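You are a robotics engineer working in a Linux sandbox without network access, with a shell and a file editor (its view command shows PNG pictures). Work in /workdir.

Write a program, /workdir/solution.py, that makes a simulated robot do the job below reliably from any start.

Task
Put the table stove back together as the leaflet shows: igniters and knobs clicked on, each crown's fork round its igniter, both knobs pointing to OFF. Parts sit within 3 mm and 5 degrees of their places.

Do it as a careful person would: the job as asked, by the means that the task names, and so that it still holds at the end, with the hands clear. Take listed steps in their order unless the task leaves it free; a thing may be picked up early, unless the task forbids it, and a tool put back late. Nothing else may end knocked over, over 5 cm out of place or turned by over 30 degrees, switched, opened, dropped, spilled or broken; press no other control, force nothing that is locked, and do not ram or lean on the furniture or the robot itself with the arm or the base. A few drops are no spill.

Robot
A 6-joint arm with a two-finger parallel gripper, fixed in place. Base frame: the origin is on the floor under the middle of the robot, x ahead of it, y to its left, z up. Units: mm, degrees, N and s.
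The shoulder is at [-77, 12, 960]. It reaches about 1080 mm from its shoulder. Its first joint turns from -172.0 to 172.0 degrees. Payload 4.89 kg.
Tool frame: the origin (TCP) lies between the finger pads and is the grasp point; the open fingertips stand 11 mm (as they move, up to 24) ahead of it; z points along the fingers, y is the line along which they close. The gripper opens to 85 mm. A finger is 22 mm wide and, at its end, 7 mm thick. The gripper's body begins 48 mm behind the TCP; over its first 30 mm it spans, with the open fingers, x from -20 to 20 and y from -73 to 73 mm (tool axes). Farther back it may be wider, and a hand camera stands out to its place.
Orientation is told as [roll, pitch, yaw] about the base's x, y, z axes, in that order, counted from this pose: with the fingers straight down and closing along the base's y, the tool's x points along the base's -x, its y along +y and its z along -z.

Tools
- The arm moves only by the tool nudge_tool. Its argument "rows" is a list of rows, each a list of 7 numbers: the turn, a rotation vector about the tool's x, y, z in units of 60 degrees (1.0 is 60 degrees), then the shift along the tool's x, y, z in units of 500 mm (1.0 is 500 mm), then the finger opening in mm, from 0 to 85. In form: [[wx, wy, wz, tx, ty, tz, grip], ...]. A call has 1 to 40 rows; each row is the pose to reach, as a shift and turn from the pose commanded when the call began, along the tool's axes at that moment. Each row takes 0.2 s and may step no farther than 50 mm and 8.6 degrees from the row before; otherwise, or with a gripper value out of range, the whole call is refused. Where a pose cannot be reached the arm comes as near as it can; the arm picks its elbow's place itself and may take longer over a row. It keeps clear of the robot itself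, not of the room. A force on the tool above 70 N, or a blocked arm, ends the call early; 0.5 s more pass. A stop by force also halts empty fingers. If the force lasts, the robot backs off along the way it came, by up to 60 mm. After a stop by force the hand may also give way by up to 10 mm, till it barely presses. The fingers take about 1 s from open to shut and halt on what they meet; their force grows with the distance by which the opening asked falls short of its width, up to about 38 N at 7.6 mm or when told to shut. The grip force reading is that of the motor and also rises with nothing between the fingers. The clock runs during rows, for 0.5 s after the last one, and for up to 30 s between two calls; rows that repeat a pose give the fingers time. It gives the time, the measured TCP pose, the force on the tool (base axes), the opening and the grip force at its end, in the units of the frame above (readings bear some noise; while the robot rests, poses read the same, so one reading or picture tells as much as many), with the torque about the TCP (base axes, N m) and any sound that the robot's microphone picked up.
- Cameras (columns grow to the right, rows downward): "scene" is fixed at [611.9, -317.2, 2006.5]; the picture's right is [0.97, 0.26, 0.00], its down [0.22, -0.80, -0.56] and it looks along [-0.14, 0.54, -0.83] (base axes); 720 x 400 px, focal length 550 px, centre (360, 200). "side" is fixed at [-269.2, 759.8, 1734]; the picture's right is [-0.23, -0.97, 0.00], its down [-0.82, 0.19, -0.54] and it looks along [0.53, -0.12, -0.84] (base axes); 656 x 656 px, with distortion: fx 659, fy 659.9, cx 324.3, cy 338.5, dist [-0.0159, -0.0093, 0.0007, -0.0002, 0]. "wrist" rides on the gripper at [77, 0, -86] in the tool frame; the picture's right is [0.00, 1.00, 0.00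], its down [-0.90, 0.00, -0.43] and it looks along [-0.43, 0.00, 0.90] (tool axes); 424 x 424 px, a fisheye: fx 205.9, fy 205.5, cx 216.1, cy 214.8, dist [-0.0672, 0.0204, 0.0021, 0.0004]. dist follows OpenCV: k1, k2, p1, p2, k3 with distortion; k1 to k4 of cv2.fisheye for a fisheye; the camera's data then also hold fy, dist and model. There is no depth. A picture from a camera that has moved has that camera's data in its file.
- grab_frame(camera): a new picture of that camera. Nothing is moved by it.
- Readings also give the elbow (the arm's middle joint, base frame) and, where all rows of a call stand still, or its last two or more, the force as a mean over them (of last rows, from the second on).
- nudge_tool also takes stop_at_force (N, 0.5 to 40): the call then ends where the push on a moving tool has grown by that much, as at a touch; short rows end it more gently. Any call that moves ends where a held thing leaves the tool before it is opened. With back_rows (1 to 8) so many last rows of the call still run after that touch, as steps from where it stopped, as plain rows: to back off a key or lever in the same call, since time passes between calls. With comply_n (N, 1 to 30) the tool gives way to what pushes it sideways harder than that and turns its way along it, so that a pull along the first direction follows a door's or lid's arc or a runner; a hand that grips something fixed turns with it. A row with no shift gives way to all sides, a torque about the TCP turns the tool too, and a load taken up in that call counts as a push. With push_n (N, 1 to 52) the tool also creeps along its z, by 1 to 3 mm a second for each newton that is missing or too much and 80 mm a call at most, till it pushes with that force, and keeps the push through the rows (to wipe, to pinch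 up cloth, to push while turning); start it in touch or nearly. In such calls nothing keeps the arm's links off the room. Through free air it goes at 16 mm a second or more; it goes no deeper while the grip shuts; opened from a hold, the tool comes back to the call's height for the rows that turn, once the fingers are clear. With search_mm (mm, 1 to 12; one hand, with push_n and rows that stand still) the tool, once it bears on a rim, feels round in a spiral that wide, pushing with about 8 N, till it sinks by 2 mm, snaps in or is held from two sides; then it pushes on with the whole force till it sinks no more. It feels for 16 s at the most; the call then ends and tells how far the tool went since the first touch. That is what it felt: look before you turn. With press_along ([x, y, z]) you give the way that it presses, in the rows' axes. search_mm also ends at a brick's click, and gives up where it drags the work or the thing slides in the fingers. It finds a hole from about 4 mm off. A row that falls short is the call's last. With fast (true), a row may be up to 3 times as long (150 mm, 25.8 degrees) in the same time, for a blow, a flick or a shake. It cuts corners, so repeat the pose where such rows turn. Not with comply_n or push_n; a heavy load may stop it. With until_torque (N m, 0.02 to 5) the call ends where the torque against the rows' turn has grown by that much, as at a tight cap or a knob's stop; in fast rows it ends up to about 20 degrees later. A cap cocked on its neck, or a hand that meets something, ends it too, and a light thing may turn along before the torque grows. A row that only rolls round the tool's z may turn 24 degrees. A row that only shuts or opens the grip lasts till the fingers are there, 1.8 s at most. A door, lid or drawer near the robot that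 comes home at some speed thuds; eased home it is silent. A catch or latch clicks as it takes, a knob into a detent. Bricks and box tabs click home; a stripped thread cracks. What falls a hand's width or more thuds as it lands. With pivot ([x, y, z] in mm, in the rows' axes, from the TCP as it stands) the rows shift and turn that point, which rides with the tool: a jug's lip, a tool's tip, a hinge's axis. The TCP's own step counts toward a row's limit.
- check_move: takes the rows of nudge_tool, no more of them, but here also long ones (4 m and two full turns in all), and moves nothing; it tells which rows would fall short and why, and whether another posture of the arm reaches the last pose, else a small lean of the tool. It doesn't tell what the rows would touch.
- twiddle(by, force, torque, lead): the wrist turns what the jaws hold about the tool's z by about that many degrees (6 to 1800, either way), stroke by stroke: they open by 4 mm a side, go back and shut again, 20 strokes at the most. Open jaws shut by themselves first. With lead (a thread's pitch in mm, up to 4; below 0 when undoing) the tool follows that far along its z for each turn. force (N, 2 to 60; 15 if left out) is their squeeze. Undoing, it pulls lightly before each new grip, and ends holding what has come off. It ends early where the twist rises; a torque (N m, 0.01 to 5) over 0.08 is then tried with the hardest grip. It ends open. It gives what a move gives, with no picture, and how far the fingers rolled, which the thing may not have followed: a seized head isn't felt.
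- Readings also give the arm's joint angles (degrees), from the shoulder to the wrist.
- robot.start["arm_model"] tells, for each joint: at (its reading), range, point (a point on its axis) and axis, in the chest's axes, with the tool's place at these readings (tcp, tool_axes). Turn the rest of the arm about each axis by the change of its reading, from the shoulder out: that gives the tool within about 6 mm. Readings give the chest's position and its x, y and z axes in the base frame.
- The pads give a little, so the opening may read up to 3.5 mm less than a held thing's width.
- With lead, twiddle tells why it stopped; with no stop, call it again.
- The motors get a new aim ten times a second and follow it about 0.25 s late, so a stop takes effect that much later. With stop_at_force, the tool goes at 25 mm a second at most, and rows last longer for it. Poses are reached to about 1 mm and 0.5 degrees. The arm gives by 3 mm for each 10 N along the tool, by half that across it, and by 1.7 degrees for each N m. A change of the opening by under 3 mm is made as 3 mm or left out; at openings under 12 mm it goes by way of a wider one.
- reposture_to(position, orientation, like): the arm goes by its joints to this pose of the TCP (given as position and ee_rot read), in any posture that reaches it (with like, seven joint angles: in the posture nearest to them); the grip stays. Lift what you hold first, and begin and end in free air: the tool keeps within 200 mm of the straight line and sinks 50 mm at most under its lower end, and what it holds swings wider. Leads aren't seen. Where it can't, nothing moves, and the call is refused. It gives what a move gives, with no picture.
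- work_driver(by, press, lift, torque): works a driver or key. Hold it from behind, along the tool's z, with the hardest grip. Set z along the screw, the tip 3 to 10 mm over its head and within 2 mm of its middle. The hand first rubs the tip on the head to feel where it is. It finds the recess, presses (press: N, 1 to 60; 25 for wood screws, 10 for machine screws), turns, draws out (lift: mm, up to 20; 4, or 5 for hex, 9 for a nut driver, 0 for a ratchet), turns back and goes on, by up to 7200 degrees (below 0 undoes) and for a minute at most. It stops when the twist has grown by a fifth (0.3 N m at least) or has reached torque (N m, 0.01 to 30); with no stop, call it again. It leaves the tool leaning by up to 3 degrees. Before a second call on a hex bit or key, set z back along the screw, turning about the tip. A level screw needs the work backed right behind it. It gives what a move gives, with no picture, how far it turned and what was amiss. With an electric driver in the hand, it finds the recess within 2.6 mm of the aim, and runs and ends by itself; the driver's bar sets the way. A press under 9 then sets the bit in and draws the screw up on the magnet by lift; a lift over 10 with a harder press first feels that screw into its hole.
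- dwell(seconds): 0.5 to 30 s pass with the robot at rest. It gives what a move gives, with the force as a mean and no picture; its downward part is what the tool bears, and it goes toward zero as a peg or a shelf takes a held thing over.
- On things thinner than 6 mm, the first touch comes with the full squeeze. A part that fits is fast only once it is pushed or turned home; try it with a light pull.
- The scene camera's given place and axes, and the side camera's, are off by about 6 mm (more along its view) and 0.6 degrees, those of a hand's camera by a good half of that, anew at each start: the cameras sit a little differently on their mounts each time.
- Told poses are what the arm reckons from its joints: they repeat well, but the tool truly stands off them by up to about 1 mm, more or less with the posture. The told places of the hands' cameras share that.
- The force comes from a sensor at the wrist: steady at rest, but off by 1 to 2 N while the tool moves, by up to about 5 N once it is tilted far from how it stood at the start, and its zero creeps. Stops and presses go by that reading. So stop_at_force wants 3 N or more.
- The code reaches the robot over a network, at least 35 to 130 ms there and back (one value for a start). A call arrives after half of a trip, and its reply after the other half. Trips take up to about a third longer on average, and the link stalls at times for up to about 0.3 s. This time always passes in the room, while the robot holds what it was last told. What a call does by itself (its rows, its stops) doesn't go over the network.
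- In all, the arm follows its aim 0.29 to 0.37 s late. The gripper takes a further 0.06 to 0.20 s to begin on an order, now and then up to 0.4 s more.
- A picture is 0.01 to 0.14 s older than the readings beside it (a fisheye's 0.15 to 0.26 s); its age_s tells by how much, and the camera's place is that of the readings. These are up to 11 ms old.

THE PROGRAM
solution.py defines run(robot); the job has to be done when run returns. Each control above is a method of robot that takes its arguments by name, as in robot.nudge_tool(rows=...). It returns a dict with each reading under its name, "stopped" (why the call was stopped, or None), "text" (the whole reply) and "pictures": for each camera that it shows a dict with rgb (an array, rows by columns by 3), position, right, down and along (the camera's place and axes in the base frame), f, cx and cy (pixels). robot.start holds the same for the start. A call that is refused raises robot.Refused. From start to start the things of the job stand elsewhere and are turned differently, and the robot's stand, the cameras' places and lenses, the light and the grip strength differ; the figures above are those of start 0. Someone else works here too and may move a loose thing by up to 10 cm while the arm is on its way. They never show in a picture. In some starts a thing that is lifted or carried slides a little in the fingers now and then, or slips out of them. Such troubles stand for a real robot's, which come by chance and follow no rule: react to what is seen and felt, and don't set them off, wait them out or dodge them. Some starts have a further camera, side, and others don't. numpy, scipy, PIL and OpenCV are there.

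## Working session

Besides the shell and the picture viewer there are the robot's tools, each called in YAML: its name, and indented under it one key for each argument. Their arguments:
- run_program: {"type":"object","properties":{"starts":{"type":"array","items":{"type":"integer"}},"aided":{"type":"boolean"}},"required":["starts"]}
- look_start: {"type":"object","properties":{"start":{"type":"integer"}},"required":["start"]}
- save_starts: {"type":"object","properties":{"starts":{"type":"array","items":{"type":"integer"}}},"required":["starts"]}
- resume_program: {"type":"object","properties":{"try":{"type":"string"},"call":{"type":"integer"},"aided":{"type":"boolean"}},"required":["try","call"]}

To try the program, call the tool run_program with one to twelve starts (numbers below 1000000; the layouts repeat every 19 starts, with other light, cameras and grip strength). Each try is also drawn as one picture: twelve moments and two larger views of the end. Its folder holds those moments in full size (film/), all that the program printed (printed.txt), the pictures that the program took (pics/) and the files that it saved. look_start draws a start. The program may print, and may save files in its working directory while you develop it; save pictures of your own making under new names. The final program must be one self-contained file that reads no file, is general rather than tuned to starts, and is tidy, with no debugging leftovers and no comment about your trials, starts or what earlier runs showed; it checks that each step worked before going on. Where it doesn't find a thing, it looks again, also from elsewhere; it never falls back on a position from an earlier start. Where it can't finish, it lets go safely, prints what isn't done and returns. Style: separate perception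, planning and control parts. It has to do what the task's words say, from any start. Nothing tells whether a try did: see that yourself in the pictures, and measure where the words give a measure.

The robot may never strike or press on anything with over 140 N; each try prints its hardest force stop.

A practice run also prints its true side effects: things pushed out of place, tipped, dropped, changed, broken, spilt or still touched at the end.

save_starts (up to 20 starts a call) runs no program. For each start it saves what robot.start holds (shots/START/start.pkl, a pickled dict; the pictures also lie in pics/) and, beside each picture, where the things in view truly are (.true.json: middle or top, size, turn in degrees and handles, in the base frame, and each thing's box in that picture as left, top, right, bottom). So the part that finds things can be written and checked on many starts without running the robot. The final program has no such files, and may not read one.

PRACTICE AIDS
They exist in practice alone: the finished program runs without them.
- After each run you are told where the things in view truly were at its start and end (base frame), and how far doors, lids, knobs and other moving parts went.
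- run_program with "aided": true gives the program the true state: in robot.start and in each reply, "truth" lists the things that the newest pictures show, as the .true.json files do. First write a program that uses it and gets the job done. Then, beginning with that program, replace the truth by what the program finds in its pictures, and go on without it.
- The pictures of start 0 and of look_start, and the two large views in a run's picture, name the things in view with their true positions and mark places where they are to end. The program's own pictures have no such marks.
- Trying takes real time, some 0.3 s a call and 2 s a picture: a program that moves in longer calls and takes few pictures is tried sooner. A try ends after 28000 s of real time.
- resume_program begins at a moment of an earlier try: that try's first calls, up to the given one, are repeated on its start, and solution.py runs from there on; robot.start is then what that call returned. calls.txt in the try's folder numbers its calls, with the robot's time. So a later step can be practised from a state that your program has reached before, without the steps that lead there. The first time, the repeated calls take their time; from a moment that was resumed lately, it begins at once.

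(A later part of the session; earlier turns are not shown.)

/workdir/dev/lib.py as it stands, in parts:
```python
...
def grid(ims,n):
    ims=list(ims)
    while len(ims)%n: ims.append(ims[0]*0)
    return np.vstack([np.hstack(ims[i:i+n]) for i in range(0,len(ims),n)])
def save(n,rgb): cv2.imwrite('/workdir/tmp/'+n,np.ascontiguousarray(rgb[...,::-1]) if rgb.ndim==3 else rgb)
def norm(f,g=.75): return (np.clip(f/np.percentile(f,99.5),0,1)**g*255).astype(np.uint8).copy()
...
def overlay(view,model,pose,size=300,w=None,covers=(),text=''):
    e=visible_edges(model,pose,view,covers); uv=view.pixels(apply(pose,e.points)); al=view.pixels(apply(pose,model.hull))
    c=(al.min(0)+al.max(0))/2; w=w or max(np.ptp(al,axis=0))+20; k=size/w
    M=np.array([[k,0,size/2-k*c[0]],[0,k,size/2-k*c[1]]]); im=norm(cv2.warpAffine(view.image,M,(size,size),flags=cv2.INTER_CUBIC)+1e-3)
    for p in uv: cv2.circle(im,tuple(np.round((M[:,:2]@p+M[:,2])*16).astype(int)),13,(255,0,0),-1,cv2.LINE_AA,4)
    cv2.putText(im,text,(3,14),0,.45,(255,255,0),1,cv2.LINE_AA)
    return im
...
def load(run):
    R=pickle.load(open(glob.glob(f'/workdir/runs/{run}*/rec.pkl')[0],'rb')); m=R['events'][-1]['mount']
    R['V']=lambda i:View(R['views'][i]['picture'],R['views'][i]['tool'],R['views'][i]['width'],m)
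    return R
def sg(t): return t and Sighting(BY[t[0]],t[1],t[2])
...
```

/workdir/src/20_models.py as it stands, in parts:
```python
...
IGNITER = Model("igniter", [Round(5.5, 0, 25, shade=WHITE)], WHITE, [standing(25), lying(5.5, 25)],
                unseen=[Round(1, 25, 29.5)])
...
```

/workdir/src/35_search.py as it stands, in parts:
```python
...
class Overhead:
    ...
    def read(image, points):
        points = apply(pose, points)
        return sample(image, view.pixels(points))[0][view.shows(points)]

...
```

run_program:
  starts: [62,63,65,66,69,70]
  aided: true

```text
start 62: the program ran to its end; ended at 1001 s after 486 calls; force stops 0; side effects: none; picture: runs/018_start62/film.png
truly, at the start (base frame, mm): table stove middle [458.0, 614.0, 778.0], turned -45.0 degrees; drip ring middle [115.0, 851.0, 754.0], turned -45.0 degrees; mixer tube middle [225.0, 762.0, 761.0], turned -45.0 degrees; large burner crown middle [291.0, 831.0, 758.0], turned -9.0 degrees; large burner cap middle [389.0, 938.0, 756.0], turned 64.0 degrees; pan support middle [237.0, 973.0, 777.0], turned -45.0 degrees; drip ring middle [702.0, 236.0, 754.0], turned 88.0 degrees; mixer tube middle [605.0, 390.0, 761.0], turned 149.0 degrees; small burner crown middle [655.0, 429.0, 758.0], turned -45.0 degrees; small burner cap middle [753.0, 527.0, 756.0], turned -45.0 degrees; pan support middle [895.0, 411.0, 775.0], turned -144.0 degrees; igniter middle [207.0, 816.0, 753.0], turned 98.0 degrees; stove knob middle [177.0, 721.0, 761.0], turned -80.0 degrees; igniter middle [682.0, 500.0, 753.0], turned 67.0 degrees; stove knob middle [492.0, 340.0, 758.0], turned -133.0 degrees
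truly, at the end (base frame, mm): table stove middle [458.0, 614.0, 778.0], turned -45.0 degrees; drip ring middle [554.0, 568.0, 806.0], turned -90.0 degrees; mixer tube middle [413.0, 709.0, 818.0], turned -37.0 degrees; large burner crown middle [408.0, 705.0, 827.0], turned -45.0 degrees; large burner cap middle [412.0, 709.0, 840.0], turned 49.0 degrees; pan support middle [554.0, 568.0, 829.0], turned -45.0 degrees; drip ring middle [412.0, 709.0, 806.0], turned 131.0 degrees; mixer tube middle [554.0, 568.0, 818.0], turned 156.0 degrees; small burner crown middle [547.0, 562.0, 827.0], turned -45.0 degrees; small burner cap middle [553.0, 568.0, 840.0], turned -30.0 degrees; pan support middle [413.0, 709.0, 829.0], turned -135.0 degrees; igniter middle [386.0, 684.0, 819.0], turned -123.0 degrees; stove knob middle [325.0, 622.0, 814.0], turned -45.0 degrees; igniter middle [528.0, 542.0, 819.0], turned -130.0 degrees; stove knob middle [467.0, 481.0, 814.0], turned -45.0 degrees; blue drying board middle [723.0, 370.0, 748.0], turned -45.0 degrees
The stove is assembled.

start 63: the program ran to its end; ended at 1405 s after 650 calls; force stops 0; side effects: none; picture: runs/018_start63/film.png
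truly, at the start (base frame, mm): table stove middle [423.0, 508.0, 778.0], turned -45.0 degrees; drip ring middle [80.0, 745.0, 754.0], turned -45.0 degrees; mixer tube middle [177.0, 666.0, 761.0], turned 73.0 degrees; large burner crown middle [240.0, 707.0, 758.0], turned -45.0 degrees; large burner cap middle [366.0, 817.0, 756.0], turned 179.0 degrees; pan support middle [231.0, 894.0, 777.0], turned -134.0 degrees; drip ring middle [660.0, 165.0, 754.0], turned -45.0 degrees; mixer tube middle [551.0, 139.0, 753.0], turned 40.0 degrees; small burner crown middle [591.0, 311.0, 758.0], turned 100.0 degrees; small burner cap middle [711.0, 433.0, 756.0], turned -29.0 degrees; pan support middle [823.0, 267.0, 777.0], turned -139.0 degrees; igniter middle [278.0, 786.0, 753.0], turned 93.0 degrees; stove knob middle [133.0, 570.0, 760.0], turned -171.0 degrees; igniter middle [761.0, 389.0, 753.0], turned 143.0 degrees; stove knob middle [493.0, 199.0, 758.0], turned 121.0 degrees; blue drying board middle [688.0, 264.0, 748.0], turned -45.0 degrees
truly, at the end (base frame, mm): table stove middle [423.0, 508.0, 778.0], turned -45.0 degrees; drip ring middle [518.0, 462.0, 806.0], turned -90.0 degrees; mixer tube middle [377.0, 603.0, 818.0], turned 68.0 degrees; large burner crown middle [372.0, 599.0, 827.0], turned -45.0 degrees; large burner cap middle [377.0, 604.0, 840.0], turned 179.0 degrees; pan support middle [519.0, 462.0, 829.0], turned -135.0 degrees; drip ring middle [377.0, 603.0, 806.0], turned -1.0 degrees; mixer tube middle [519.0, 461.0, 818.0], turned 57.0 degrees; small burner crown middle [513.0, 455.0, 827.0], turned -46.0 degrees; small burner cap middle [520.0, 461.0, 840.0], turned -31.0 degrees; pan support middle [377.0, 603.0, 829.0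], turned -135.0 degrees; igniter middle [493.0, 436.0, 819.0], turned -144.0 degrees; stove knob middle [290.0, 516.0, 814.0], turned -45.0 degrees; igniter middle [351.0, 578.0, 819.0], turned -152.0 degrees; stove knob middle [431.0, 375.0, 814.0], turned -45.0 degrees; blue drying board middle [688.0, 264.0, 748.0], turned -45.0 degrees
large burner's knob: it would not go in
small burner's knob: it would not go in
The stove is assembled.

start 65: the program ran to its end; ended at 1060 s after 489 calls; force stops 0; side effects: none; picture: runs/018_start65/film.png
truly, at the start (base frame, mm): table stove middle [493.0, 508.0, 778.0], turned -45.0 degrees; drip ring middle [150.0, 745.0, 754.0], turned -45.0 degrees; mixer tube middle [385.0, 725.0, 761.0], turned -30.0 degrees; large burner crown middle [281.0, 696.0, 758.0], turned -51.0 degrees; large burner cap middle [468.0, 806.0, 753.0], turned -170.0 degrees; pan support middle [273.0, 867.0, 777.0], turned -45.0 degrees; drip ring middle [730.0, 165.0, 754.0], turned -45.0 degrees; mixer tube middle [643.0, 213.0, 761.0], turned -175.0 degrees; small burner crown middle [691.0, 323.0, 758.0], turned -45.0 degrees; small burner cap middle [798.0, 446.0, 756.0], turned 172.0 degrees; pan support middle [885.0, 301.0, 777.0], turned -99.0 degrees; igniter middle [345.0, 767.0, 753.0], turned 93.0 degrees; stove knob middle [233.0, 610.0, 761.0], turned 136.0 degrees; igniter middle [712.0, 376.0, 753.0], turned 131.0 degrees; stove knob middle [559.0, 229.0, 761.0], turned -92.0 degrees; blue drying board middle [759.0, 264.0, 748.0], turned -45.0 degrees
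truly, at the end (base frame, mm): table stove middle [493.0, 508.0, 778.0], turned -45.0 degrees; drip ring middle [589.0, 462.0, 806.0], turned -90.0 degrees; large burner crown middle [444.0, 599.0, 827.0], turned -45.0 degrees; large burner cap middle [448.0, 603.0, 840.0], turned 174.0 degrees; pan support middle [589.0, 462.0, 829.0], turned -45.0 degrees; drip ring middle [448.0, 603.0, 806.0], turned 0.0 degrees; mixer tube middle [448.0, 604.0, 818.0], turned -130.0 degrees; small burner crown middle [583.0, 456.0, 827.0], turned -45.0 degrees; small burner cap middle [589.0, 462.0, 840.0], turned -174.0 degrees; pan support middle [448.0, 603.0, 829.0], turned -45.0 degrees; igniter middle [563.0, 436.0, 819.0], turned -144.0 degrees; stove knob middle [360.0, 516.0, 814.0], turned -45.0 degrees; igniter middle [422.0, 578.0, 819.0], turned -129.0 degrees; stove knob middle [502.0, 375.0, 814.0], turned -45.0 degrees; blue drying board middle [759.0, 264.0, 748.0], turned -45.0 degrees
The stove is assembled.

start 66: the program ran to its end; ended at 1097 s after 499 calls; force stops 0; side effects: none; picture: runs/018_start66/film.png
truly, at the start (base frame, mm): table stove middle [387.0, 543.0, 778.0], turned -45.0 degrees; drip ring middle [44.0, 780.0, 754.0], turned -45.0 degrees; mixer tube middle [154.0, 692.0, 761.0], turned -45.0 degrees; large burner crown middle [205.0, 743.0, 758.0], turned -45.0 degrees; large burner cap middle [344.0, 859.0, 753.0], turned -177.0 degrees; pan support middle [167.0, 902.0, 777.0], turned -45.0 degrees; drip ring middle [602.0, 163.0, 754.0], turned -96.0 degrees; mixer tube middle [536.0, 310.0, 761.0], turned -45.0 degrees; small burner crown middle [585.0, 359.0, 758.0], turned -45.0 degrees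; small burner cap middle [672.0, 472.0, 756.0], turned -151.0 degrees; pan support middle [843.0, 292.0, 775.0], turned -74.0 degrees; igniter middle [275.0, 783.0, 753.0], turned -86.0 degrees; stove knob middle [142.0, 553.0, 753.0], turned -38.0 degrees; igniter middle [586.0, 422.0, 753.0], turned -26.0 degrees; stove knob middle [510.0, 262.0, 761.0], turned -131.0 degrees; grey drying board middle [143.0, 808.0, 748.0], turned -45.0 degrees
truly, at the end (base frame, mm): table stove middle [387.0, 543.0, 778.0], turned -45.0 degrees; drip ring middle [483.0, 498.0, 806.0], turned -90.0 degrees; mixer tube middle [483.0, 497.0, 818.0], turned -75.0 degrees; large burner crown middle [338.0, 635.0, 827.0], turned -45.0 degrees; large burner cap middle [342.0, 639.0, 840.0], turned 170.0 degrees; pan support middle [483.0, 497.0, 829.0], turned -45.0 degrees; drip ring middle [342.0, 638.0, 806.0], turned -31.0 degrees; mixer tube middle [342.0, 639.0, 818.0], turned 14.0 degrees; small burner crown middle [476.0, 491.0, 827.0], turned -45.0 degrees; small burner cap middle [483.0, 498.0, 840.0], turned -136.0 degrees; pan support middle [342.0, 638.0, 829.0], turned -45.0 degrees; igniter middle [316.0, 613.0, 819.0], turned -154.0 degrees; stove knob middle [254.0, 552.0, 814.0], turned -45.0 degrees; igniter middle [457.0, 472.0, 819.0], turned -164.0 degrees; stove knob middle [396.0, 410.0, 814.0], turned -45.0 degrees; blue drying board middle [653.0, 299.0, 748.0], turned -45.0 degrees
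The stove is assembled.

start 69: the program ran to its end; ended at 1849 s after 833 calls; force stops 0; side effects: none; picture: runs/018_start69/film.png
truly, at the start (base frame, mm): table stove middle [423.0, 578.0, 778.0], turned -45.0 degrees; drip ring middle [80.0, 815.0, 754.0], turned -45.0 degrees; mixer tube middle [190.0, 727.0, 761.0], turned -45.0 degrees; large burner crown middle [268.0, 797.0, 758.0], turned -53.0 degrees; large burner cap middle [336.0, 873.0, 756.0], turned -45.0 degrees; pan support middle [249.0, 990.0, 777.0], turned 35.0 degrees; drip ring middle [633.0, 209.0, 754.0], turned 44.0 degrees; mixer tube middle [571.0, 345.0, 761.0], turned -45.0 degrees; small burner crown middle [620.0, 394.0, 758.0], turned -45.0 degrees; small burner cap middle [730.0, 473.0, 756.0], turned -21.0 degrees; pan support middle [805.0, 358.0, 777.0], turned 31.0 degrees; igniter middle [419.0, 853.0, 745.0], turned 125.0 degrees; stove knob middle [170.0, 672.0, 761.0], turned 35.0 degrees; igniter middle [654.0, 458.0, 753.0], turned -26.0 degrees; stove knob middle [530.0, 297.0, 761.0], turned -10.0 degrees
truly, at the end (base frame, mm): table stove middle [423.0, 578.0, 778.0], turned -45.0 degrees; drip ring middle [519.0, 532.0, 806.0], turned -90.0 degrees; mixer tube middle [518.0, 533.0, 818.0], turned -112.0 degrees; large burner crown middle [373.0, 670.0, 827.0], turned -45.0 degrees; large burner cap middle [378.0, 674.0, 840.0], turned -59.0 degrees; pan support middle [519.0, 533.0, 829.0], turned 45.0 degrees; drip ring middle [377.0, 673.0, 806.0], turned 90.0 degrees; mixer tube middle [377.0, 674.0, 818.0], turned 7.0 degrees; small burner crown middle [512.0, 526.0, 827.0], turned -45.0 degrees; small burner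 cap middle [518.0, 532.0, 840.0], turned 24.0 degrees; pan support middle [378.0, 673.0, 829.0], turned 45.0 degrees; igniter middle [493.0, 507.0, 819.0], turned 17.0 degrees; stove knob middle [431.0, 445.0, 814.0], turned -45.0 degrees; igniter middle [351.0, 648.0, 819.0], turned -121.0 degrees; stove knob middle [290.0, 587.0, 814.0], turned -45.0 degrees; blue drying board middle [688.0, 334.0, 748.0], turned -45.0 degrees
small burner's igniter: the fingers have not closed on the igniter
small burner's igniter: the fingers have not closed on the igniter
small burner's igniter: the hand has met something on its way
small burner's igniter: the hand has met something on its way
small burner's igniter: the hand has met something on its way
small burner's igniter: the igniter is no longer where it was seen
small burner's igniter: the fingers have not closed on the igniter
small burner's igniter: the fingers have not closed on the igniter
small burner's igniter: the fingers have not closed on the igniter
small burner's igniter: the fingers have not closed on the igniter
The stove is assembled.

start 70: the program ran to its end; ended at 1181 s after 525 calls; force stops 0; side effects: none; picture: runs/018_start70/film.png
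truly, at the start (base frame, mm): table stove middle [423.0, 508.0, 778.0], turned -45.0 degrees; drip ring middle [80.0, 745.0, 754.0], turned -45.0 degrees; mixer tube middle [265.0, 780.0, 761.0], turned -27.0 degrees; large burner crown middle [240.0, 707.0, 758.0], turned -45.0 degrees; large burner cap middle [364.0, 827.0, 756.0], turned 41.0 degrees; pan support middle [202.0, 867.0, 777.0], turned -45.0 degrees; drip ring middle [692.0, 169.0, 754.0], turned -123.0 degrees; mixer tube middle [572.0, 265.0, 761.0], turned -177.0 degrees; small burner crown middle [620.0, 323.0, 758.0], turned -45.0 degrees; small burner cap middle [718.0, 421.0, 756.0], turned -45.0 degrees; pan support middle [798.0, 337.0, 777.0], turned -137.0 degrees; igniter middle [210.0, 638.0, 753.0], turned 63.0 degrees; stove knob middle [414.0, 769.0, 753.0], turned 143.0 degrees; igniter middle [686.0, 452.0, 753.0], turned 119.0 degrees; stove knob middle [530.0, 226.0, 761.0], turned -10.0 degrees; blue drying board middle [688.0, 264.0, 748.0], turned -45.0 degrees
truly, at the end (base frame, mm): table stove middle [423.0, 508.0, 778.0], turned -45.0 degrees; drip ring middle [519.0, 462.0, 806.0], turned -90.0 degrees; mixer tube middle [518.0, 462.0, 818.0], turned -82.0 degrees; large burner crown middle [373.0, 599.0, 827.0], turned -47.0 degrees; large burner cap middle [377.0, 603.0, 840.0], turned 25.0 degrees; pan support middle [518.0, 462.0, 829.0], turned -45.0 degrees; drip ring middle [377.0, 604.0, 806.0], turned -73.0 degrees; mixer tube middle [377.0, 603.0, 818.0], turned -114.0 degrees; small burner crown middle [512.0, 456.0, 827.0], turned -46.0 degrees; small burner cap middle [519.0, 462.0, 840.0], turned 0.0 degrees; pan support middle [377.0, 603.0,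 829.0], turned -135.0 degrees; igniter middle [493.0, 436.0, 819.0], turned -117.0 degrees; stove knob middle [431.0, 375.0, 814.0], turned -45.0 degrees; igniter middle [351.0, 578.0, 820.0], turned -52.0 degrees; stove knob middle [290.0, 516.0, 814.0], turned -45.0 degrees; blue drying board middle [688.0, 264.0, 748.0], turned -45.0 degrees
large burner's igniter: the fingers have not closed on the igniter
large burner's knob: the knob is no longer where it was seen
The stove is assembled.
```

```bash
cd /workdir/runs && awk "/===== large burner's knob/,0" 018_start63/log.txt | cut -c1-230 | head -90
```

```text
[437 t938] ===== large burner's knob
[442 t948] examine [103, 104] hint 0.47 knob at [-248.6 -161.2  -40.5] tilt 21 score 0.69 ERR [-0.3 -0.6 -0.8] truetilt 24 dyaw -1.9 16s
[442 t948] plan seats=True cost 2.8 graspcost 0.0 open 28 lean 21 posture [ 387.9 -153.2] took 0.1
[450 t981] picked 11.9
[454 t992] hold 106 moved [-0.  0.  0.] [0. 0. 0.] knob at [-99.6 -87.6  31.6] tilt 0 score 1.00 ERR [-0.8 -0.8  5.3] truetilt 1 dyaw 0.1
[456 t993]    call {'stop_at_force': 4} [-99.8 -88.6  45.4] F [0.0, 0.0, 0.1] w 11.9 stopped in row 7: F
[457 t995]    call {'push_n': 10, 'search_mm': 4} [-100.7  -89.5   45.4] F [1.1, 0.5, 0.4] w 11.9 the tool went since the first touch: [-1.4, -0.1, 0.3] | stopped in row 2: it sank and bears again, or is held from two sides; the c
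[462 t1008] hold 107 moved [-0.  0.  0.] [0. 0. 0.] knob at [-100.5  -88.1   30.3] tilt 0 score 1.00 ERR [-0.9 -1.2  5. ] truetilt 1 dyaw 0.4
[464 t1009]    call {'stop_at_force': 4} [-99.9 -88.8  45.5] F [0.5, 0.1, 0.2] w 11.9 stopped in row 7: F
[465 t1011]    call {'push_n': 10, 'search_mm': 4} [-100.8  -89.5   45.6] F [0.0, -0.5, 0.5] w 11.9 the tool went since the first touch: [-1.0, 0.1, 0.4] | stopped in row 2: it sank and bears again, or is held from two sides; the 
[470 t1026] hold 108 moved [ 0.  0. -0.] [0. 0. 0.] knob at [-99.8 -87.5  31. ] tilt 0 score 1.00 ERR [-0.1 -0.5  4.6] truetilt 1 dyaw 0.3
[472 t1027]    call {'stop_at_force': 4} [-99.4 -88.9  54.4] F [-0.4, 0.3, -0.3] w 11.9 stopped in row 3: F
[473 t1028]    call {'push_n': 10, 'search_mm': 4} [-100.   -88.3   45.4] F [0.1, -0.4, 1.2] w 11.9 the tool went since the first touch: [0.1, 0.7, -8.0] | stopped in row 2: it sank and bears again, or is held from two sides; the 
[478 t1038] hold 109 moved [ 0. -0.  0.] [0. 0. 0.] knob at [-100.3  -87.8   29.8] tilt 0 score 1.00 ERR [-0.4 -1.2  4.5] truetilt 1 dyaw 0.0
[480 t1040]    call {'stop_at_force': 4} [-100.8  -88.9   53.9] F [0.3, -0.3, -0.7] w 11.9 stopped in row 4: F
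[481 t1041]    call {'push_n': 10, 'search_mm': 4} [-99.2 -88.9  45.5] F [-0.6, 1.2, 0.4] w 11.9 the tool went since the first touch: [0.8, -1.1, 0.3] | stopped in row 2: it sank and bears again, or is held from two sides; the com
[486 t1056] hold 110 moved [0. 0. 0.] [0. 0. 0.] knob at [-100.1  -87.8   30.1] tilt 0 score 1.00 ERR [-0.4 -0.2  4.7] truetilt 0 dyaw 0.1
[488 t1057]    call {'stop_at_force': 4} [-99.5 -87.4  55.2] F [-0.6, -0.3, -0.1] w 11.9 stopped in row 3: F
[489 t1058]    call {'push_n': 10, 'search_mm': 4} [-99.7 -88.3  45.4] F [-0.4, -1.0, 0.8] w 11.9 the tool went since the first touch: [-0.7, -0.6, -9.7] | stopped in row 2: it sank and bears again, or is held from two sides; the 
[494 t1069] hold 111 moved [ 0. -0. -0.] [0. 0. 0.] knob at [-100.1  -87.6   30.1] tilt 0 score 1.00 ERR [-0.2 -1.   4.7] truetilt 1 dyaw 0.2
[496 t1071]    call {'stop_at_force': 4} [-100.   -89.4   53.5] F [0.5, 0.6, -1.6] w 11.9 stopped in row 3: F
[497 t1072]    call {'push_n': 10, 'search_mm': 4} [-101.   -88.3   45.5] F [-0.4, -0.6, 0.7] w 11.9 the tool went since the first touch: [0.2, 1.3, 0.2] | stopped in row 2: it sank and bears again, or is held from two sides; the 
[498 t1080] inserted False [-0.4  0.1 16.2]
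[498 t1080] PRINT large burner's knob: it would not go in
[502 t1087]    call {'stop_at_force': 3} [ -0.2 -82.5  44. ] F [0.2, 0.1, 0.9] w 11.9 stopped in row 4: F
[504 t1091] put down knob at [ -0.1 -82.   19.1] tilt 0 score 1.00 ERR [ 74.6 -67.4  -6.4] truetilt 1 dyaw 0.1
[509 t1100] examine [112, 113] hint 1.00 knob at [  0.1 -80.5  13.6] tilt 0 score 0.78 ERR [0.8 0.5 0.1] truetilt 0 dyaw 0.3 8s
[509 t1100] plan seats=True cost 0.9 graspcost 0.0 open 28 lean 0 posture [444.2   3.7] took 0.1
[516 t1121] picked 11.9
[520 t1127] hold 115 moved [ 0. -0.  0.] [0. 0. 0.] knob at [-100.   -87.8   31. ] tilt 0 score 1.00 ERR [ 0.6 -0.1 -0.4] truetilt 0 dyaw 0.3
[522 t1128]    call {'stop_at_force': 4} [-100.1  -87.4   49.4] F [-0.1, 0.1, 0.1] w 11.9 stopped in row 6: F
[523 t1130]    call {'push_n': 10, 'search_mm': 4} [-100.1  -86.2   39.9] F [-0.1, -0.4, 1.1] w 11.9 the tool went since the first touch: [0.9, 1.1, -9.4] | stopped in row 2: it sank and bears again, or is held from two sides; the
[524 t1133]    call {'stop_at_force': 24} [-100.2  -86.2   38.7] F [-0.4, -0.3, 0.1] w 11.9 heard: snap | stopped in row 8: F
[524 t1135] inserted True [-0.2  1.5  0.5]
[531 t1147] SEATED knob at [-100.   -87.1   14. ] tilt 0 score 0.72 ERR [ 0.2  0.2 -0.4] truetilt 0 dyaw 0.2
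[531 t1147] ===== small burner's knob
[536 t1156] examine [118, 119] hint 0.40 knob at [ 267.5 -169.3  -41.9] tilt 15 score 0.76 ERR [-0.  -0.1 -0.3] truetilt 16 dyaw -0.3 20s
[536 t1156] plan seats=True cost 2.5 graspcost 0.0 open 28 lean 15 posture [ 297.3 -153.1] took 0.1
[543 t1191] picked 11.9
[548 t1204] hold 121 moved [0. 0. 0.] [0. 0. 0.] knob at [ 99.5 -88.5  30.7] tilt 0 score 1.00 ERR [-0.2 -0.4  3.2] truetilt 1 dyaw 0.3
[550 t1205]    call {'stop_at_force': 4} [100.4 -86.7  47.9] F [0.4, 1.2, -1.2] w 11.9 stopped in row 6: F
[551 t1207]    call {'push_n': 10, 'search_mm': 4} [ 99.3 -86.2  44.6] F [0.2, 0.0, 0.5] w 11.9 the tool went since the first touch: [-0.5, 1.2, 0.4] | stopped in row 2: it sank and bears again, or is held from two sides; the comm
[556 t1220] hold 122 moved [ 0. -0.  0.] [ 0.  0. -0.] knob at [ 99.1 -88.2  30.1] tilt 0 score 1.00 ERR [-0.2 -0.1  3.6] truetilt 1 dyaw 0.2
[558 t1221]    call {'stop_at_force': 4} [100.7 -87.   52.8] F [0.4, 0.6, -0.8] w 11.9 stopped in row 4: F
[559 t1222]    call {'push_n': 10, 'search_mm': 4} [ 99.4 -86.8  44.6] F [-0.1, -0.3, 0.8] w 11.9 the tool went since the first touch: [-0.8, 1.1, 0.2] | stopped in row 2: it sank and bears again, or is held from two sides; the co
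[564 t1236] hold 123 moved [0. 0. 0.] [ 0.  0. -0.] knob at [ 99.9 -87.1  29.6] tilt 0 score 1.00 ERR [-0.   0.2  3.2] truetilt 1 dyaw 0.1
[566 t1238]    call {'stop_at_force': 4} [101.3 -87.6  53.6] F [0.3, 0.6, -0.6] w 11.9 stopped in row 4: F
[567 t1239]    call {'push_n': 10, 'search_mm': 4} [100.9 -86.8  44.3] F [-0.2, 0.1, 0.6] w 11.9 the tool went since the first touch: [0.2, 0.3, -8.7] | stopped in row 2: it sank and bears again, or is held from two sides; the com
[572 t1250] hold 124 moved [0. 0. 0.] [ 0.  0. -0.] knob at [100.  -88.   30.4] tilt 0 score 1.00 ERR [-0.3 -0.5  3. ] truetilt 1 dyaw 0.1
[574 t1251]    call {'stop_at_force': 4} [ 99.3 -87.5  53.7] F [0.4, 0.0, -0.3] w 11.9 stopped in row 3: F
[575 t1252]    call {'push_n': 10, 'search_mm': 4} [ 99.8 -86.6  44.1] F [0.0, -0.2, 1.5] w 11.9 the tool went since the first touch: [1.0, 0.1, -9.1] | stopped in row 2: it sank and bears again, or is held from two sides; the com
[580 t1263] hold 125 moved [ 0.  0. -0.] [0. 0. 0.] knob at [100.1 -88.   30.5] tilt 0 score 1.00 ERR [ 0.6 -0.6  3.2] truetilt 1 dyaw -0.2
[582 t1264]    call {'stop_at_force': 4} [ 99.9 -86.3  44.5] F [-0.5, 0.3, 0.6] w 11.9 stopped in row 8: F
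[583 t1267]    call {'push_n': 10, 'search_mm': 4} [101.  -86.8  44.3] F [-1.0, 0.7, 0.4] w 11.9 the tool went since the first touch: [0.2, -1.2, 0.1] | stopped in row 2: it sank and bears again, or is held from two sides; the com
[588 t1280] hold 126 moved [ 0. -0.  0.] [ 0.  0. -0.] knob at [ 99.8 -88.6  30.1] tilt 0 score 1.00 ERR [0.1 0.1 3.8] truetilt 1 dyaw 0.3
[590 t1282]    call {'stop_at_force': 4} [100.6 -88.3  54.6] F [-0.4, 0.1, -0.5] w 11.9 stopped in row 3: F
[591 t1283]    call {'push_n': 10, 'search_mm': 4} [100.2 -86.6  43.9] F [-0.3, 0.2, 0.3] w 11.9 the tool went since the first touch: [1.0, 1.5, -10.4] | stopped in row 2: it sank and bears again, or is held from two sides; the co
[592 t1289] inserted False [ 0.2  1.5 17.1]
[592 t1289] PRINT small burner's knob: it would not go in
[596 t1295]    call {'stop_at_force': 3} [  0.  -82.1  42.6] F [-0.2, -0.4, 0.2] w 11.9 stopped in row 6: F
[598 t1300] put down knob at [  0.2 -82.5  17.6] tilt 0 score 1.00 ERR [ 73.7 -67.2   3.3] truetilt 0 dyaw 0.2
[603 t1308] examine [127, 128] hint 1.00 knob at [  0.2 -82.2  13.5] tilt 0 score 0.77 ERR [-0.   0.   0.2] truetilt 0 dyaw 0.3 9s
[603 t1308] plan seats=True cost 0.9 graspcost 0.0 open 28 lean 0 posture [442.    3.7] took 0.1
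[610 t1330] picked 11.9
[614 t1336] hold 130 moved [-0. -0.  0.] [0. 0. 0.] knob at [ 99.6 -88.2  31.2] tilt 0 score 1.00 ERR [-0.   0.5 -0.1] truetilt 1 dyaw -0.1
[616 t1337]    call {'stop_at_force': 4} [100.4 -87.1  48. ] F [0.5, 0.9, -1.0] w 11.9 stopped in row 6: F
[617 t1339]    call {'push_n': 10, 'search_mm': 4} [ 99.8 -86.7  39.6] F [0.5, -0.9, 0.5] w 11.9 the tool went since the first touch: [-0.2, 1.1, 0.2] | stopped in row 2: it sank and bears again, or is held from two sides; the com
[618 t1346]    call {'stop_at_force': 24} [100.2 -86.8  38.1] F [-0.7, -2.2, 0.2] w 11.9 heard: snap | stopped in row 9: F
[618 t1348] inserted True [ 0.5  1.3 -0.2]
[625 t1360] SEATED knob at [100.5 -87.   14. ] tilt 0 score 0.75 ERR [ 0.5 -0.2 -0.3] truetilt 0 dyaw 0.1
[629 t1367] SEATED large cap at [-99.7  36.8  38.7] tilt 0 score 0.42 ERR [ 0.4 -0.1 -1.5] truetilt 0
[633 t1373] SEATED small cap at [102.2  36.4  38.6] tilt 0 score 0.56 ERR [-0.1 -0.1 -1.6] truetilt 0
[637 t1380] SEATED pan support at [-99.5  35.9  29.8] tilt 0 score 0.61 ERR [-0.1  0.1  0.6] truetilt 0 dyaw 0.0
[641 t1388] SEATED pan support at [100.6  36.3  29.7] tilt 0 score 0.59 ERR [-0.3 -0.   0.4] truetilt 0 dyaw -0.0
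[645 t1395] SEATED knob at [-99.5 -87.   13.8] tilt 0 score 0.74 ERR [ 0.   0.2 -0.4] truetilt 0 dyaw -0.2
[649 t1402] SEATED knob at [100.5 -87.   13.9] tilt 0 score 0.75 ERR [ 0.5 -0.2 -0.4] truetilt 0 dyaw -0.4
[649 t1402] PRINT The stove is assembled.
```

```bash
cd /workdir/runs && awk "/===== small burner's igniter/,/===== large burner's drip/" 018_start69/log.txt | cut -c1-210 | head -90; echo; awk "/===== large burner's igniter/,/===== small burner's ign/" 018_start70/log.txt | cut -c1-210; grep -A8 "===== large burner's knob" 018_start70/log.txt | cut -c1-210
```

```text
[96 t190] ===== small burner's igniter
[101 t198] examine [26, 27] hint 0.41 igniter at [-195.9  196.3  -54.5] tilt 90 score 0.20 ERR [4.8 2.3 0.2] truetilt 90 axisdot -5.3 3s
[108 t218] examine [28, 29] hint 0.38 igniter at [-620.1   -9.7  -54.5] tilt 90 score 0.22 ERR [-440.8  156.8    0.2] truetilt 90 axisdot 205.9 3s
[112 t228] examine [30, 31] hint 0.36 igniter at [-138.2 -225.6  -54.5] tilt 90 score 0.27 ERR [-184.9 -131.7  -74.8] truetilt 0 axisdot -37.5 3s
[116 t238] examine [32, 33] hint 0.27 igniter at [-160.9 -225.7  -54.7] tilt 90 score 0.23 ERR [-201.  -115.7  -75. ] truetilt 0 axisdot -55.4 3s
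[120 t248] examine [34, 35] hint 0.34 igniter at [-504.6 -116.7  -37.2] tilt 0 score 0.19 ERR [-366.8  204.5  -57.6] truetilt 0 3s
[124 t257] examine [36, 37] hint 0.19 igniter at [-503.1 -104.2  -34.9] tilt 8 score 0.20 ERR [-357.   212.2  -55.2] truetilt 0 3s
[124 t257] plan seats=False cost 2.2 graspcost 0.0 open 23 lean 0 posture [424.3  67.9] took 0.1
[132 t274] PRINT small burner's igniter: the fingers have not closed on the igniter
[137 t282] examine [39, 40] hint 0.23 igniter at [-179.5 -225.7  -54.7] tilt 90 score 0.25 ERR [-214.2 -102.5  -75. ] truetilt 0 axisdot -79.0 3s
[143 t296] examine [41, 42] hint 0.22 igniter at [-619.1  -10.9  -54.5] tilt 90 score 0.21 ERR [-441.   155.2    0.2] truetilt 90 axisdot 189.0 3s
[143 t296] plan seats=False cost 2.2 graspcost 0.0 open 23 lean 0 posture [435.6  67.3] took 0.2
[152 t315] PRINT small burner's igniter: the fingers have not closed on the igniter
[157 t322] examine [44, 45] hint 0.25 igniter at [ -75.9 -225.6  -54.5] tilt 90 score 0.24 ERR [-140.8 -175.8  -74.8] truetilt 0 axisdot 8.5 3s
[161 t332] examine [46, 47] hint 0.24 igniter at [-110.2 -130.9  -53.2] tilt 97 score 0.29 ERR [-98.1 -84.5 -73.5] truetilt 0 axisdot -13.1 3s
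[161 t332] plan seats=False cost 48.7 graspcost 1.4 open 23 lean 7 posture [452.7  73.7] took 0.7
[164 t338]    call {'stop_at_force': 8} [-108.5 -135.    22.2] F [0.9, 1.2, 0.8] w 23.2 stopped in row 14: F
[165 t343] PRINT small burner's igniter: the hand has met something on its way
[173 t354] examine [48, 49] hint 0.29 igniter at [-110.6 -129.5  -56.2] tilt 104 score 0.28 ERR [-97.4 -83.2 -76.5] truetilt 0 axisdot -27.7 3s
[173 t354] plan seats=False cost 51.6 graspcost 12.4 open 46 lean 26 posture [409.9 -15.3] took 0.9
[176 t362]    call {'stop_at_force': 8} [-114.  -132.2   25. ] F [0.2, 0.2, 1.7] w 46.4 stopped in row 14: F
[177 t366] PRINT small burner's igniter: the hand has met something on its way
[185 t379] examine [50, 51] hint 0.28 igniter at [-110.7 -129.3  -57.2] tilt 76 score 0.31 ERR [-97.4 -83.1 -77.5] truetilt 0 axisdot 4.1 3s
[185 t379] plan seats=False cost 63.2 graspcost 12.4 open 46 lean 26 posture [379.7 -11.5] took 0.9
[188 t389]    call {'stop_at_force': 8} [-102.9 -132.1   25.2] F [0.4, 0.0, 1.6] w 46.4 stopped in row 13: F
[189 t393] PRINT small burner's igniter: the hand has met something on its way
[197 t405] examine [52, 53] hint 0.31 igniter at [-112.8   18.4   22. ] tilt 90 score 0.32 ERR [ 5.6 22.9  1.7] truetilt 0 axisdot -22.6 3s
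[202 t416] examine [54, 55] hint 0.32 NONE [-111.2   16.8   22. ] 2s
[212 t432] survey 0 32 mats True leaflet True
[216 t452] examine [61, 62] hint 0.41 igniter at [-140.4 -225.5  -54.5] tilt 90 score 0.28 ERR [-186.3 -130.   -74.8] truetilt 0 axisdot -42.2 3s
[220 t462] examine [63, 64] hint 0.28 igniter at [-127.9 -225.7  -54.6] tilt 90 score 0.25 ERR [-177.6 -139.   -74.9] truetilt 0 axisdot -29.5 3s
[225 t475] examine [65, 66] hint 0.39 igniter at [-195.8  195.1  -54.6] tilt 90 score 0.39 ERR [4.  1.4 0.1] truetilt 90 axisdot -4.0 3s
[232 t497] examine [67, 68] hint 0.37 igniter at [-620.6  -10.3  -54.5] tilt 90 score 0.21 ERR [-441.6  156.8    0.2] truetilt 90 axisdot 230.6 3s
[237 t509] examine [69, 70] hint 0.36 igniter at [-119.5    7.3    8.6] tilt 90 score 0.19 ERR [ -6.9  19.7 -11.7] truetilt 0 axisdot -20.3 2s
[241 t518] examine [71, 72] hint 0.36 igniter at [77.1  3.6 14.7] tilt 0 score 0.19 ERR [ 129.4 -121.9   -5.6] truetilt 0 2s
[245 t527] examine [73, 74] hint 0.19 igniter at [97.2 -2.3 19.8] tilt 0 score 0.22 ERR [ 139.5 -140.4   -0.5] truetilt 0 3s
[250 t542] examine [75, 76] hint 0.34 igniter at [-568.3  -25.6  -54.5] tilt 90 score 0.17 ERR [-415.5  108.9    0.2] truetilt 90 axisdot 418.6 3s
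[255 t553] examine [77, 78] hint 0.29 NONE [-118.1   42.     7.5] 3s
[255 t553] plan seats=False cost 2.6 graspcost 0.2 open 23 lean 12 posture [773.7 -22. ] took 0.1
[261 t574] PRINT small burner's igniter: the igniter is no longer where it was seen
[268 t587] examine [80, 81] hint 0.39 igniter at [-135.2  186.9  -54.5] tilt 90 score 0.28 ERR [4.  0.8 0.2] truetilt 90 axisdot 0.7 2s
[272 t595] examine [82, 83] hint 0.28 igniter at [-135.   187.1  -54.5] tilt 90 score 0.20 ERR [4.3 0.8 0.2] truetilt 90 axisdot 0.8 2s
[278 t612] examine [84, 85] hint 0.25 igniter at [-116.2 -225.6  -54.6] tilt 90 score 0.25 ERR [-169.3 -147.2  -74.9] truetilt 0 axisdot -13.3 2s
[283 t623] examine [86, 87] hint 0.22 igniter at [101.4  -3.7  27. ] tilt 0 score 0.25 ERR [ 141.5 -144.3    6.8] truetilt 0 3s
[283 t623] darkness 0.04
[283 t623] darkness -0.06
[283 t623] ends igniter at [101.4  -3.7  27. ] tilt 0 score 0.25 ERR [ 141.5 -144.3    6.8] truetilt 0
[283 t623] plan seats=True cost 0.0 graspcost 0.0 open 27 lean 0 posture [566.    7.3] took 0.6
[290 t638] PRINT small burner's igniter: the fingers have not closed on the igniter
[294 t646] examine [89, 90] hint 0.25 igniter at [101.4  -4.1  27. ] tilt 0 score 0.25 ERR [ 141.2 -144.6    6.7] truetilt 0 4s
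[299 t659] examine [91, 92] hint 0.25 igniter at [-125.7 -225.5  -54.6] tilt 90 score 0.25 ERR [-175.9 -140.5  -74.9] truetilt 0 axisdot -24.2 3s
[299 t659] darkness -0.08
[299 t659] darkness 0.01
[299 t659] ends igniter at [101.4  -4.1  27. ] tilt 0 score 0.25 ERR [ 141.2 -144.6    6.7] truetilt 0
[299 t659] plan seats=True cost 0.1 graspcost 0.0 open 27 lean 0 posture [565.7 -38.2] took 0.5
[307 t675] PRINT small burner's igniter: the fingers have not closed on the igniter
[312 t682] examine [94, 95] hint 0.25 igniter at [101.2  -4.2  27. ] tilt 0 score 0.22 ERR [ 140.9 -144.5    6.7] truetilt 0 3s
[317 t695] examine [96, 97] hint 0.25 igniter at [-107.6 -225.6  -54.7] tilt 90 score 0.24 ERR [-163.2 -153.3  -75. ] truetilt 0 axisdot -10.6 3s
[317 t695] plan seats=False cost 2.3 graspcost 0.0 open 23 lean 0 posture [394.8  75.8] took 0.1
[325 t713] PRINT small burner's igniter: the fingers have not closed on the igniter
[330 t720] examine [99, 100] hint 0.24 igniter at [-110.7 -129.6  -54.9] tilt 92 score 0.27 ERR [-97.5 -83.2 -75.2] truetilt 0 axisdot -11.0 3s
[338 t734] examine [101, 102] hint 0.27 igniter at [-113.1   18.5   22. ] tilt 90 score 0.29 ERR [ 5.6 23.1  1.7] truetilt 0 axisdot -23.6 3s
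[343 t746] examine [103, 104] hint 0.22 igniter at [112.7   2.5  10.5] tilt 90 score 0.17 ERR [ 153.8 -147.9   -9.8] truetilt 0 axisdot 179.5 4s
[351 t765] darkness 0.18
[351 t765] darkness 0.05
[351 t765] ends igniter at [-113.1   18.5   22. ] tilt 90 score 0.29 ERR [ 5.6 23.1  1.7] truetilt 0 axisdot -23.6
[351 t765] plan seats=False cost 8.7 graspcost 0.0 open 23 lean 35 posture [793.3  19.7] took 2.2
[361 t786] PRINT small burner's igniter: the fingers have not closed on the igniter
[366 t797] examine [108, 109] hint 0.29 igniter at [-111.2  174.4  -54.5] tilt 90 score 0.15 ERR [ 12.2 -25.1   0.2] truetilt 90 axisdot 27.7 2s
[376 t812] survey 0 33 mats True leaflet True
[381 t832] examine [115, 116] hint 0.39 igniter at [-135.4  186.4  -54.5] tilt 90 score 0.30 ERR [3.5 0.6 0.2] truetilt 90 axisdot 0.5 3s
[387 t849] examine [117, 118] hint 0.36 igniter at [-137.9 -225.2  -54.5] tilt 90 score 0.28 ERR [-184.3 -131.6  -74.8] truetilt 0 axisdot -37.7 3s
[391 t858] examine [119, 120] hint 0.28 igniter at [ -42.4 -224.5  -45.2] tilt 0 score 0.27 ERR [-116.4 -198.7  -65.5] truetilt 0 3s
[396 t871] examine [121, 122] hint 0.35 igniter at [-619.1  -12.4  -54.5] tilt 90 score 0.21 ERR [-479.   202.2    0.2] truetilt 90 axisdot 210.3 3s
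[401 t884] examine [123, 124] hint 0.35 igniter at [81.4  5.   5.5] tilt 90 score 0.23 ERR [ 133.4 -124.   -14.8] truetilt 0 axisdot 170.0 2s
[405 t893] examine [125, 126] hint 0.23 igniter at [85.1  2.2  8.5] tilt 90 score 0.17 ERR [ 134.1 -128.6  -11.8] truetilt 0 axisdot 162.7 4s
[412 t912] examine [127, 128] hint 0.35 igniter at [-382.3  213.5  -54.5] tilt 90 score 0.23 ERR [-151.9  194.4    0.2] truetilt 90 axisdot -243.1 3s
[420 t926] examine [129, 130] hint 0.23 igniter at [-514.1  193.3  -45.2] tilt 0 score 0.28 ERR [-259.3  273.3    9.5] truetilt 90 3s
[425 t937] examine [131, 132] hint 0.34 igniter at [-135.4  186.6  -54.5] tilt 90 score 0.40 ERR [3.7 0.7 0.3] truetilt 90 axisdot 0.4 3s
[431 t949] examine [133, 134] hint 0.40 igniter at [-135.3  186.9  -54.5] tilt 90 score 0.25 ERR [4.  0.9 0.2] truetilt 90 axisdot 0.9 3s
[436 t962] examine [135, 136] hint 0.32 igniter at [-65.2  22.2  14.8] tilt 0 score 0.15 ERR [42.  -8.2 -5.5] truetilt 0 4s
[440 t971] examine [137, 138] hint 0.27 igniter at [-206.7   46.7   12.3] tilt 7 score 0.24 ERR [-40.6 109.3  -8. ] truetilt 0 3s
[444 t981] examine [139, 140] hint 0.24 igniter at [-216.3 -122.5  -46.5] tilt 90 score 0.29 ERR [-167.2   -3.6  -66.8] truetilt 0 axisdot -98.4 4s
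[444 t981] plan seats=False cost 2.5 graspcost 0.0 open 23 lean 0 posture [789.1  53. ] took 0.2
[454 t1007] picked 10.8
[459 t1025]    call {'stop_at_force': 3} [ -0.1 -82.   25.6] F [0.3, 0.5, 0.9] w 10.8 stopped in row 8: F
[461 t1030] put down igniter at [  2.4 -81.4   5.6] tilt 90 score 1.00 ERR [  16.5 -129.2  -14.7] truetilt 0 axisdot -79.9
[466 t1038] examine [142, 143] hint 1.00 igniter at [  2.4 -80.9   5.4] tilt 90 score 0.42 ERR [0.9 0.1 0.1] truetilt 90 axisdot -0.7 1s
[475 t1059] darkness 0.80
[475 t1059] darkness 0.11

[28 t45] ===== large burner's igniter
[32 t68] examine [12, 13] hint 0.64 igniter at [224.9 147.  -46.6] tilt 90 score 0.58 ERR [-0.2  0.2  0.6] truetilt 90 axisdot -0.3 1s
[32 t68] plan seats=False cost 21.0 graspcost 6.4 open 23 lean 28 posture [595.8 -76.6] took 0.8
[38 t81]    call {} [229.8 138.8 -16.8] F [-0.7, 0.1, 2.1] w 0.0 stopped in row 2: the held thing left the tool; the commanded pose is now the measured one
[40 t86] PRINT large burner's igniter: the fingers have not closed on the igniter
[45 t95] examine [15, 16] hint 0.64 igniter at [227.9 156.3 -46.6] tilt 90 score 0.51 ERR [ 0.4 -0.3  0.5] truetilt 90 axisdot 0.5 2s
[45 t95] plan seats=False cost 13.1 graspcost 2.4 open 23 lean 26 posture [637.2 103.7] took 0.8
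[52 t110] picked 10.7
[56 t119]    call {'stop_at_force': 3} [ -3.1 -80.3  29.7] F [1.2, 0.3, -1.6] w 10.7 stopped in row 8: F
[58 t124] put down igniter at [  2.9 -82.1   5.4] tilt 90 score 1.00 ERR [ 156.7 -190.5   52.5] truetilt 90 axisdot -236.2
[63 t133] examine [18, 19] hint 1.00 igniter at [ -0.9 -82.4   5.4] tilt 90 score 0.42 ERR [-3.1  3.   0.6] truetilt 90 axisdot -4.3 1s
[71 t148] darkness 0.13
[71 t148] darkness 0.79
[71 t148] ends igniter at [  3.5 -81.4   5.4] tilt 90 score 0.42 ERR [0.7 0.6 0.6] truetilt 90 axisdot -0.2
[71 t148] plan seats=False cost 6.5 graspcost 0.0 open 23 lean 55 posture [507.4 -37.3] took 2.1
[79 t163] picked 10.7
[84 t173]    call {'stop_at_force': 3} [   0.1 -100.2   32.7] F [2.2, 0.3, 1.0] w 10.7 stopped in row 7: F
[86 t178] put down igniter at [  0.1 -81.7  15.1] tilt 0 score 1.00 ERR [-1.9  2.7 10.3] truetilt 90
[91 t188] examine [23, 24] hint 1.00 igniter at [ -0.5 -81.9  14.7] tilt 0 score 0.42 ERR [ 0.5 -1.   0.9] truetilt 0 1s
[91 t188] darkness 0.13
[91 t188] darkness 0.33
[91 t188] ends igniter at [ -0.5 -81.9  14.7] tilt 0 score 0.42 ERR [ 0.5 -1.   0.9] truetilt 0
[91 t188] plan seats=True cost 0.6 graspcost 0.3 open 27 lean 8 posture [406.6   3.2] took 1.8
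[97 t201] picked 10.7
[101 t206] hold 26 moved [-0. -0. -0.] [0. 0. 0.] igniter at [-99.7  -1.1  33.9] tilt 0 score 1.00 ERR [-0.4 -0.7  0.1] truetilt 0
[103 t207]    call {'stop_at_force': 4} [-99.6  -1.7  46.3] F [1.1, -0.1, 1.0] w 10.7 stopped in row 9: F
[104 t210]    call {'stop_at_force': 24} [-99.8  -2.   44.8] F [0.8, -0.5, 0.4] w 10.7 heard: snap | stopped in row 10: F
[104 t212] inserted True [-0.1  0.  -0.3]
[110 t223] SEATED igniter at [-99.7  -1.3  19.7] tilt 0 score 0.64 ERR [ 0.2 -0.8 -0.2] truetilt 0
[110 t223] ===== small burner's igniter
[425 t927] ===== large burner's knob
[430 t936] examine [103, 104] hint 0.79 knob at [ 275.2 -122.8  -38.3] tilt 0 score 0.85 ERR [0.5 0.4 0.8] truetilt 0 dyaw -0.5 14s
[430 t936] plan seats=True cost 1.2 graspcost 0.0 open 28 lean 0 posture [410.4  68.7] took 0.1
[433 t956] PRINT large burner's knob: the knob is no longer where it was seen
[438 t964] examine [106, 107] hint 0.85 knob at [289.7 -67.2 -38.4] tilt 0 score 0.82 ERR [-0.  -0.5  0.8] truetilt 0 dyaw 0.2 20s
[446 t995] examine [108, 109] hint 0.82 knob at [289.5 -67.3 -38.3] tilt 0 score 0.81 ERR [-0.2 -0.4  0.9] truetilt 0 dyaw 0.2 13s
[446 t995] plan seats=True cost 1.2 graspcost 0.0 open 28 lean 0 posture [468.6  65.4] took 0.1
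[454 t1022] picked 11.8
[458 t1031] hold 111 moved [0. 0. 0.] [0. 0. 0.] knob at [-100.5  -88.4   30.4] tilt 0 score 1.00 ERR [ 0.1 -0.6 -0.2] truetilt 1 dyaw 0.1
```

```bash
cd /workdir/dev && cat > t38.py <<'EOF'
exec(open('lib.py').read())
R=load('018_start69'); ims=[]
for e in R['events']:
    if e['kind']=='examine' and e['views'][0] in (26,28,30,34,46,52,65,80,86,115,129,139):
        g=sg(e['result'])
        for i in e['views']: ims.append(overlay(R['V'](i),IGNITER,g.pose,200,w=90,text=f"{i} {g.score:.2f}"))
save('a.png',grid(ims,6))
save('b.png',grid([norm(R['V'](i).image) for i in (26,27,80,81,7,8)],3))
EOF
python3 t38.py
```

```text
(no output)
```

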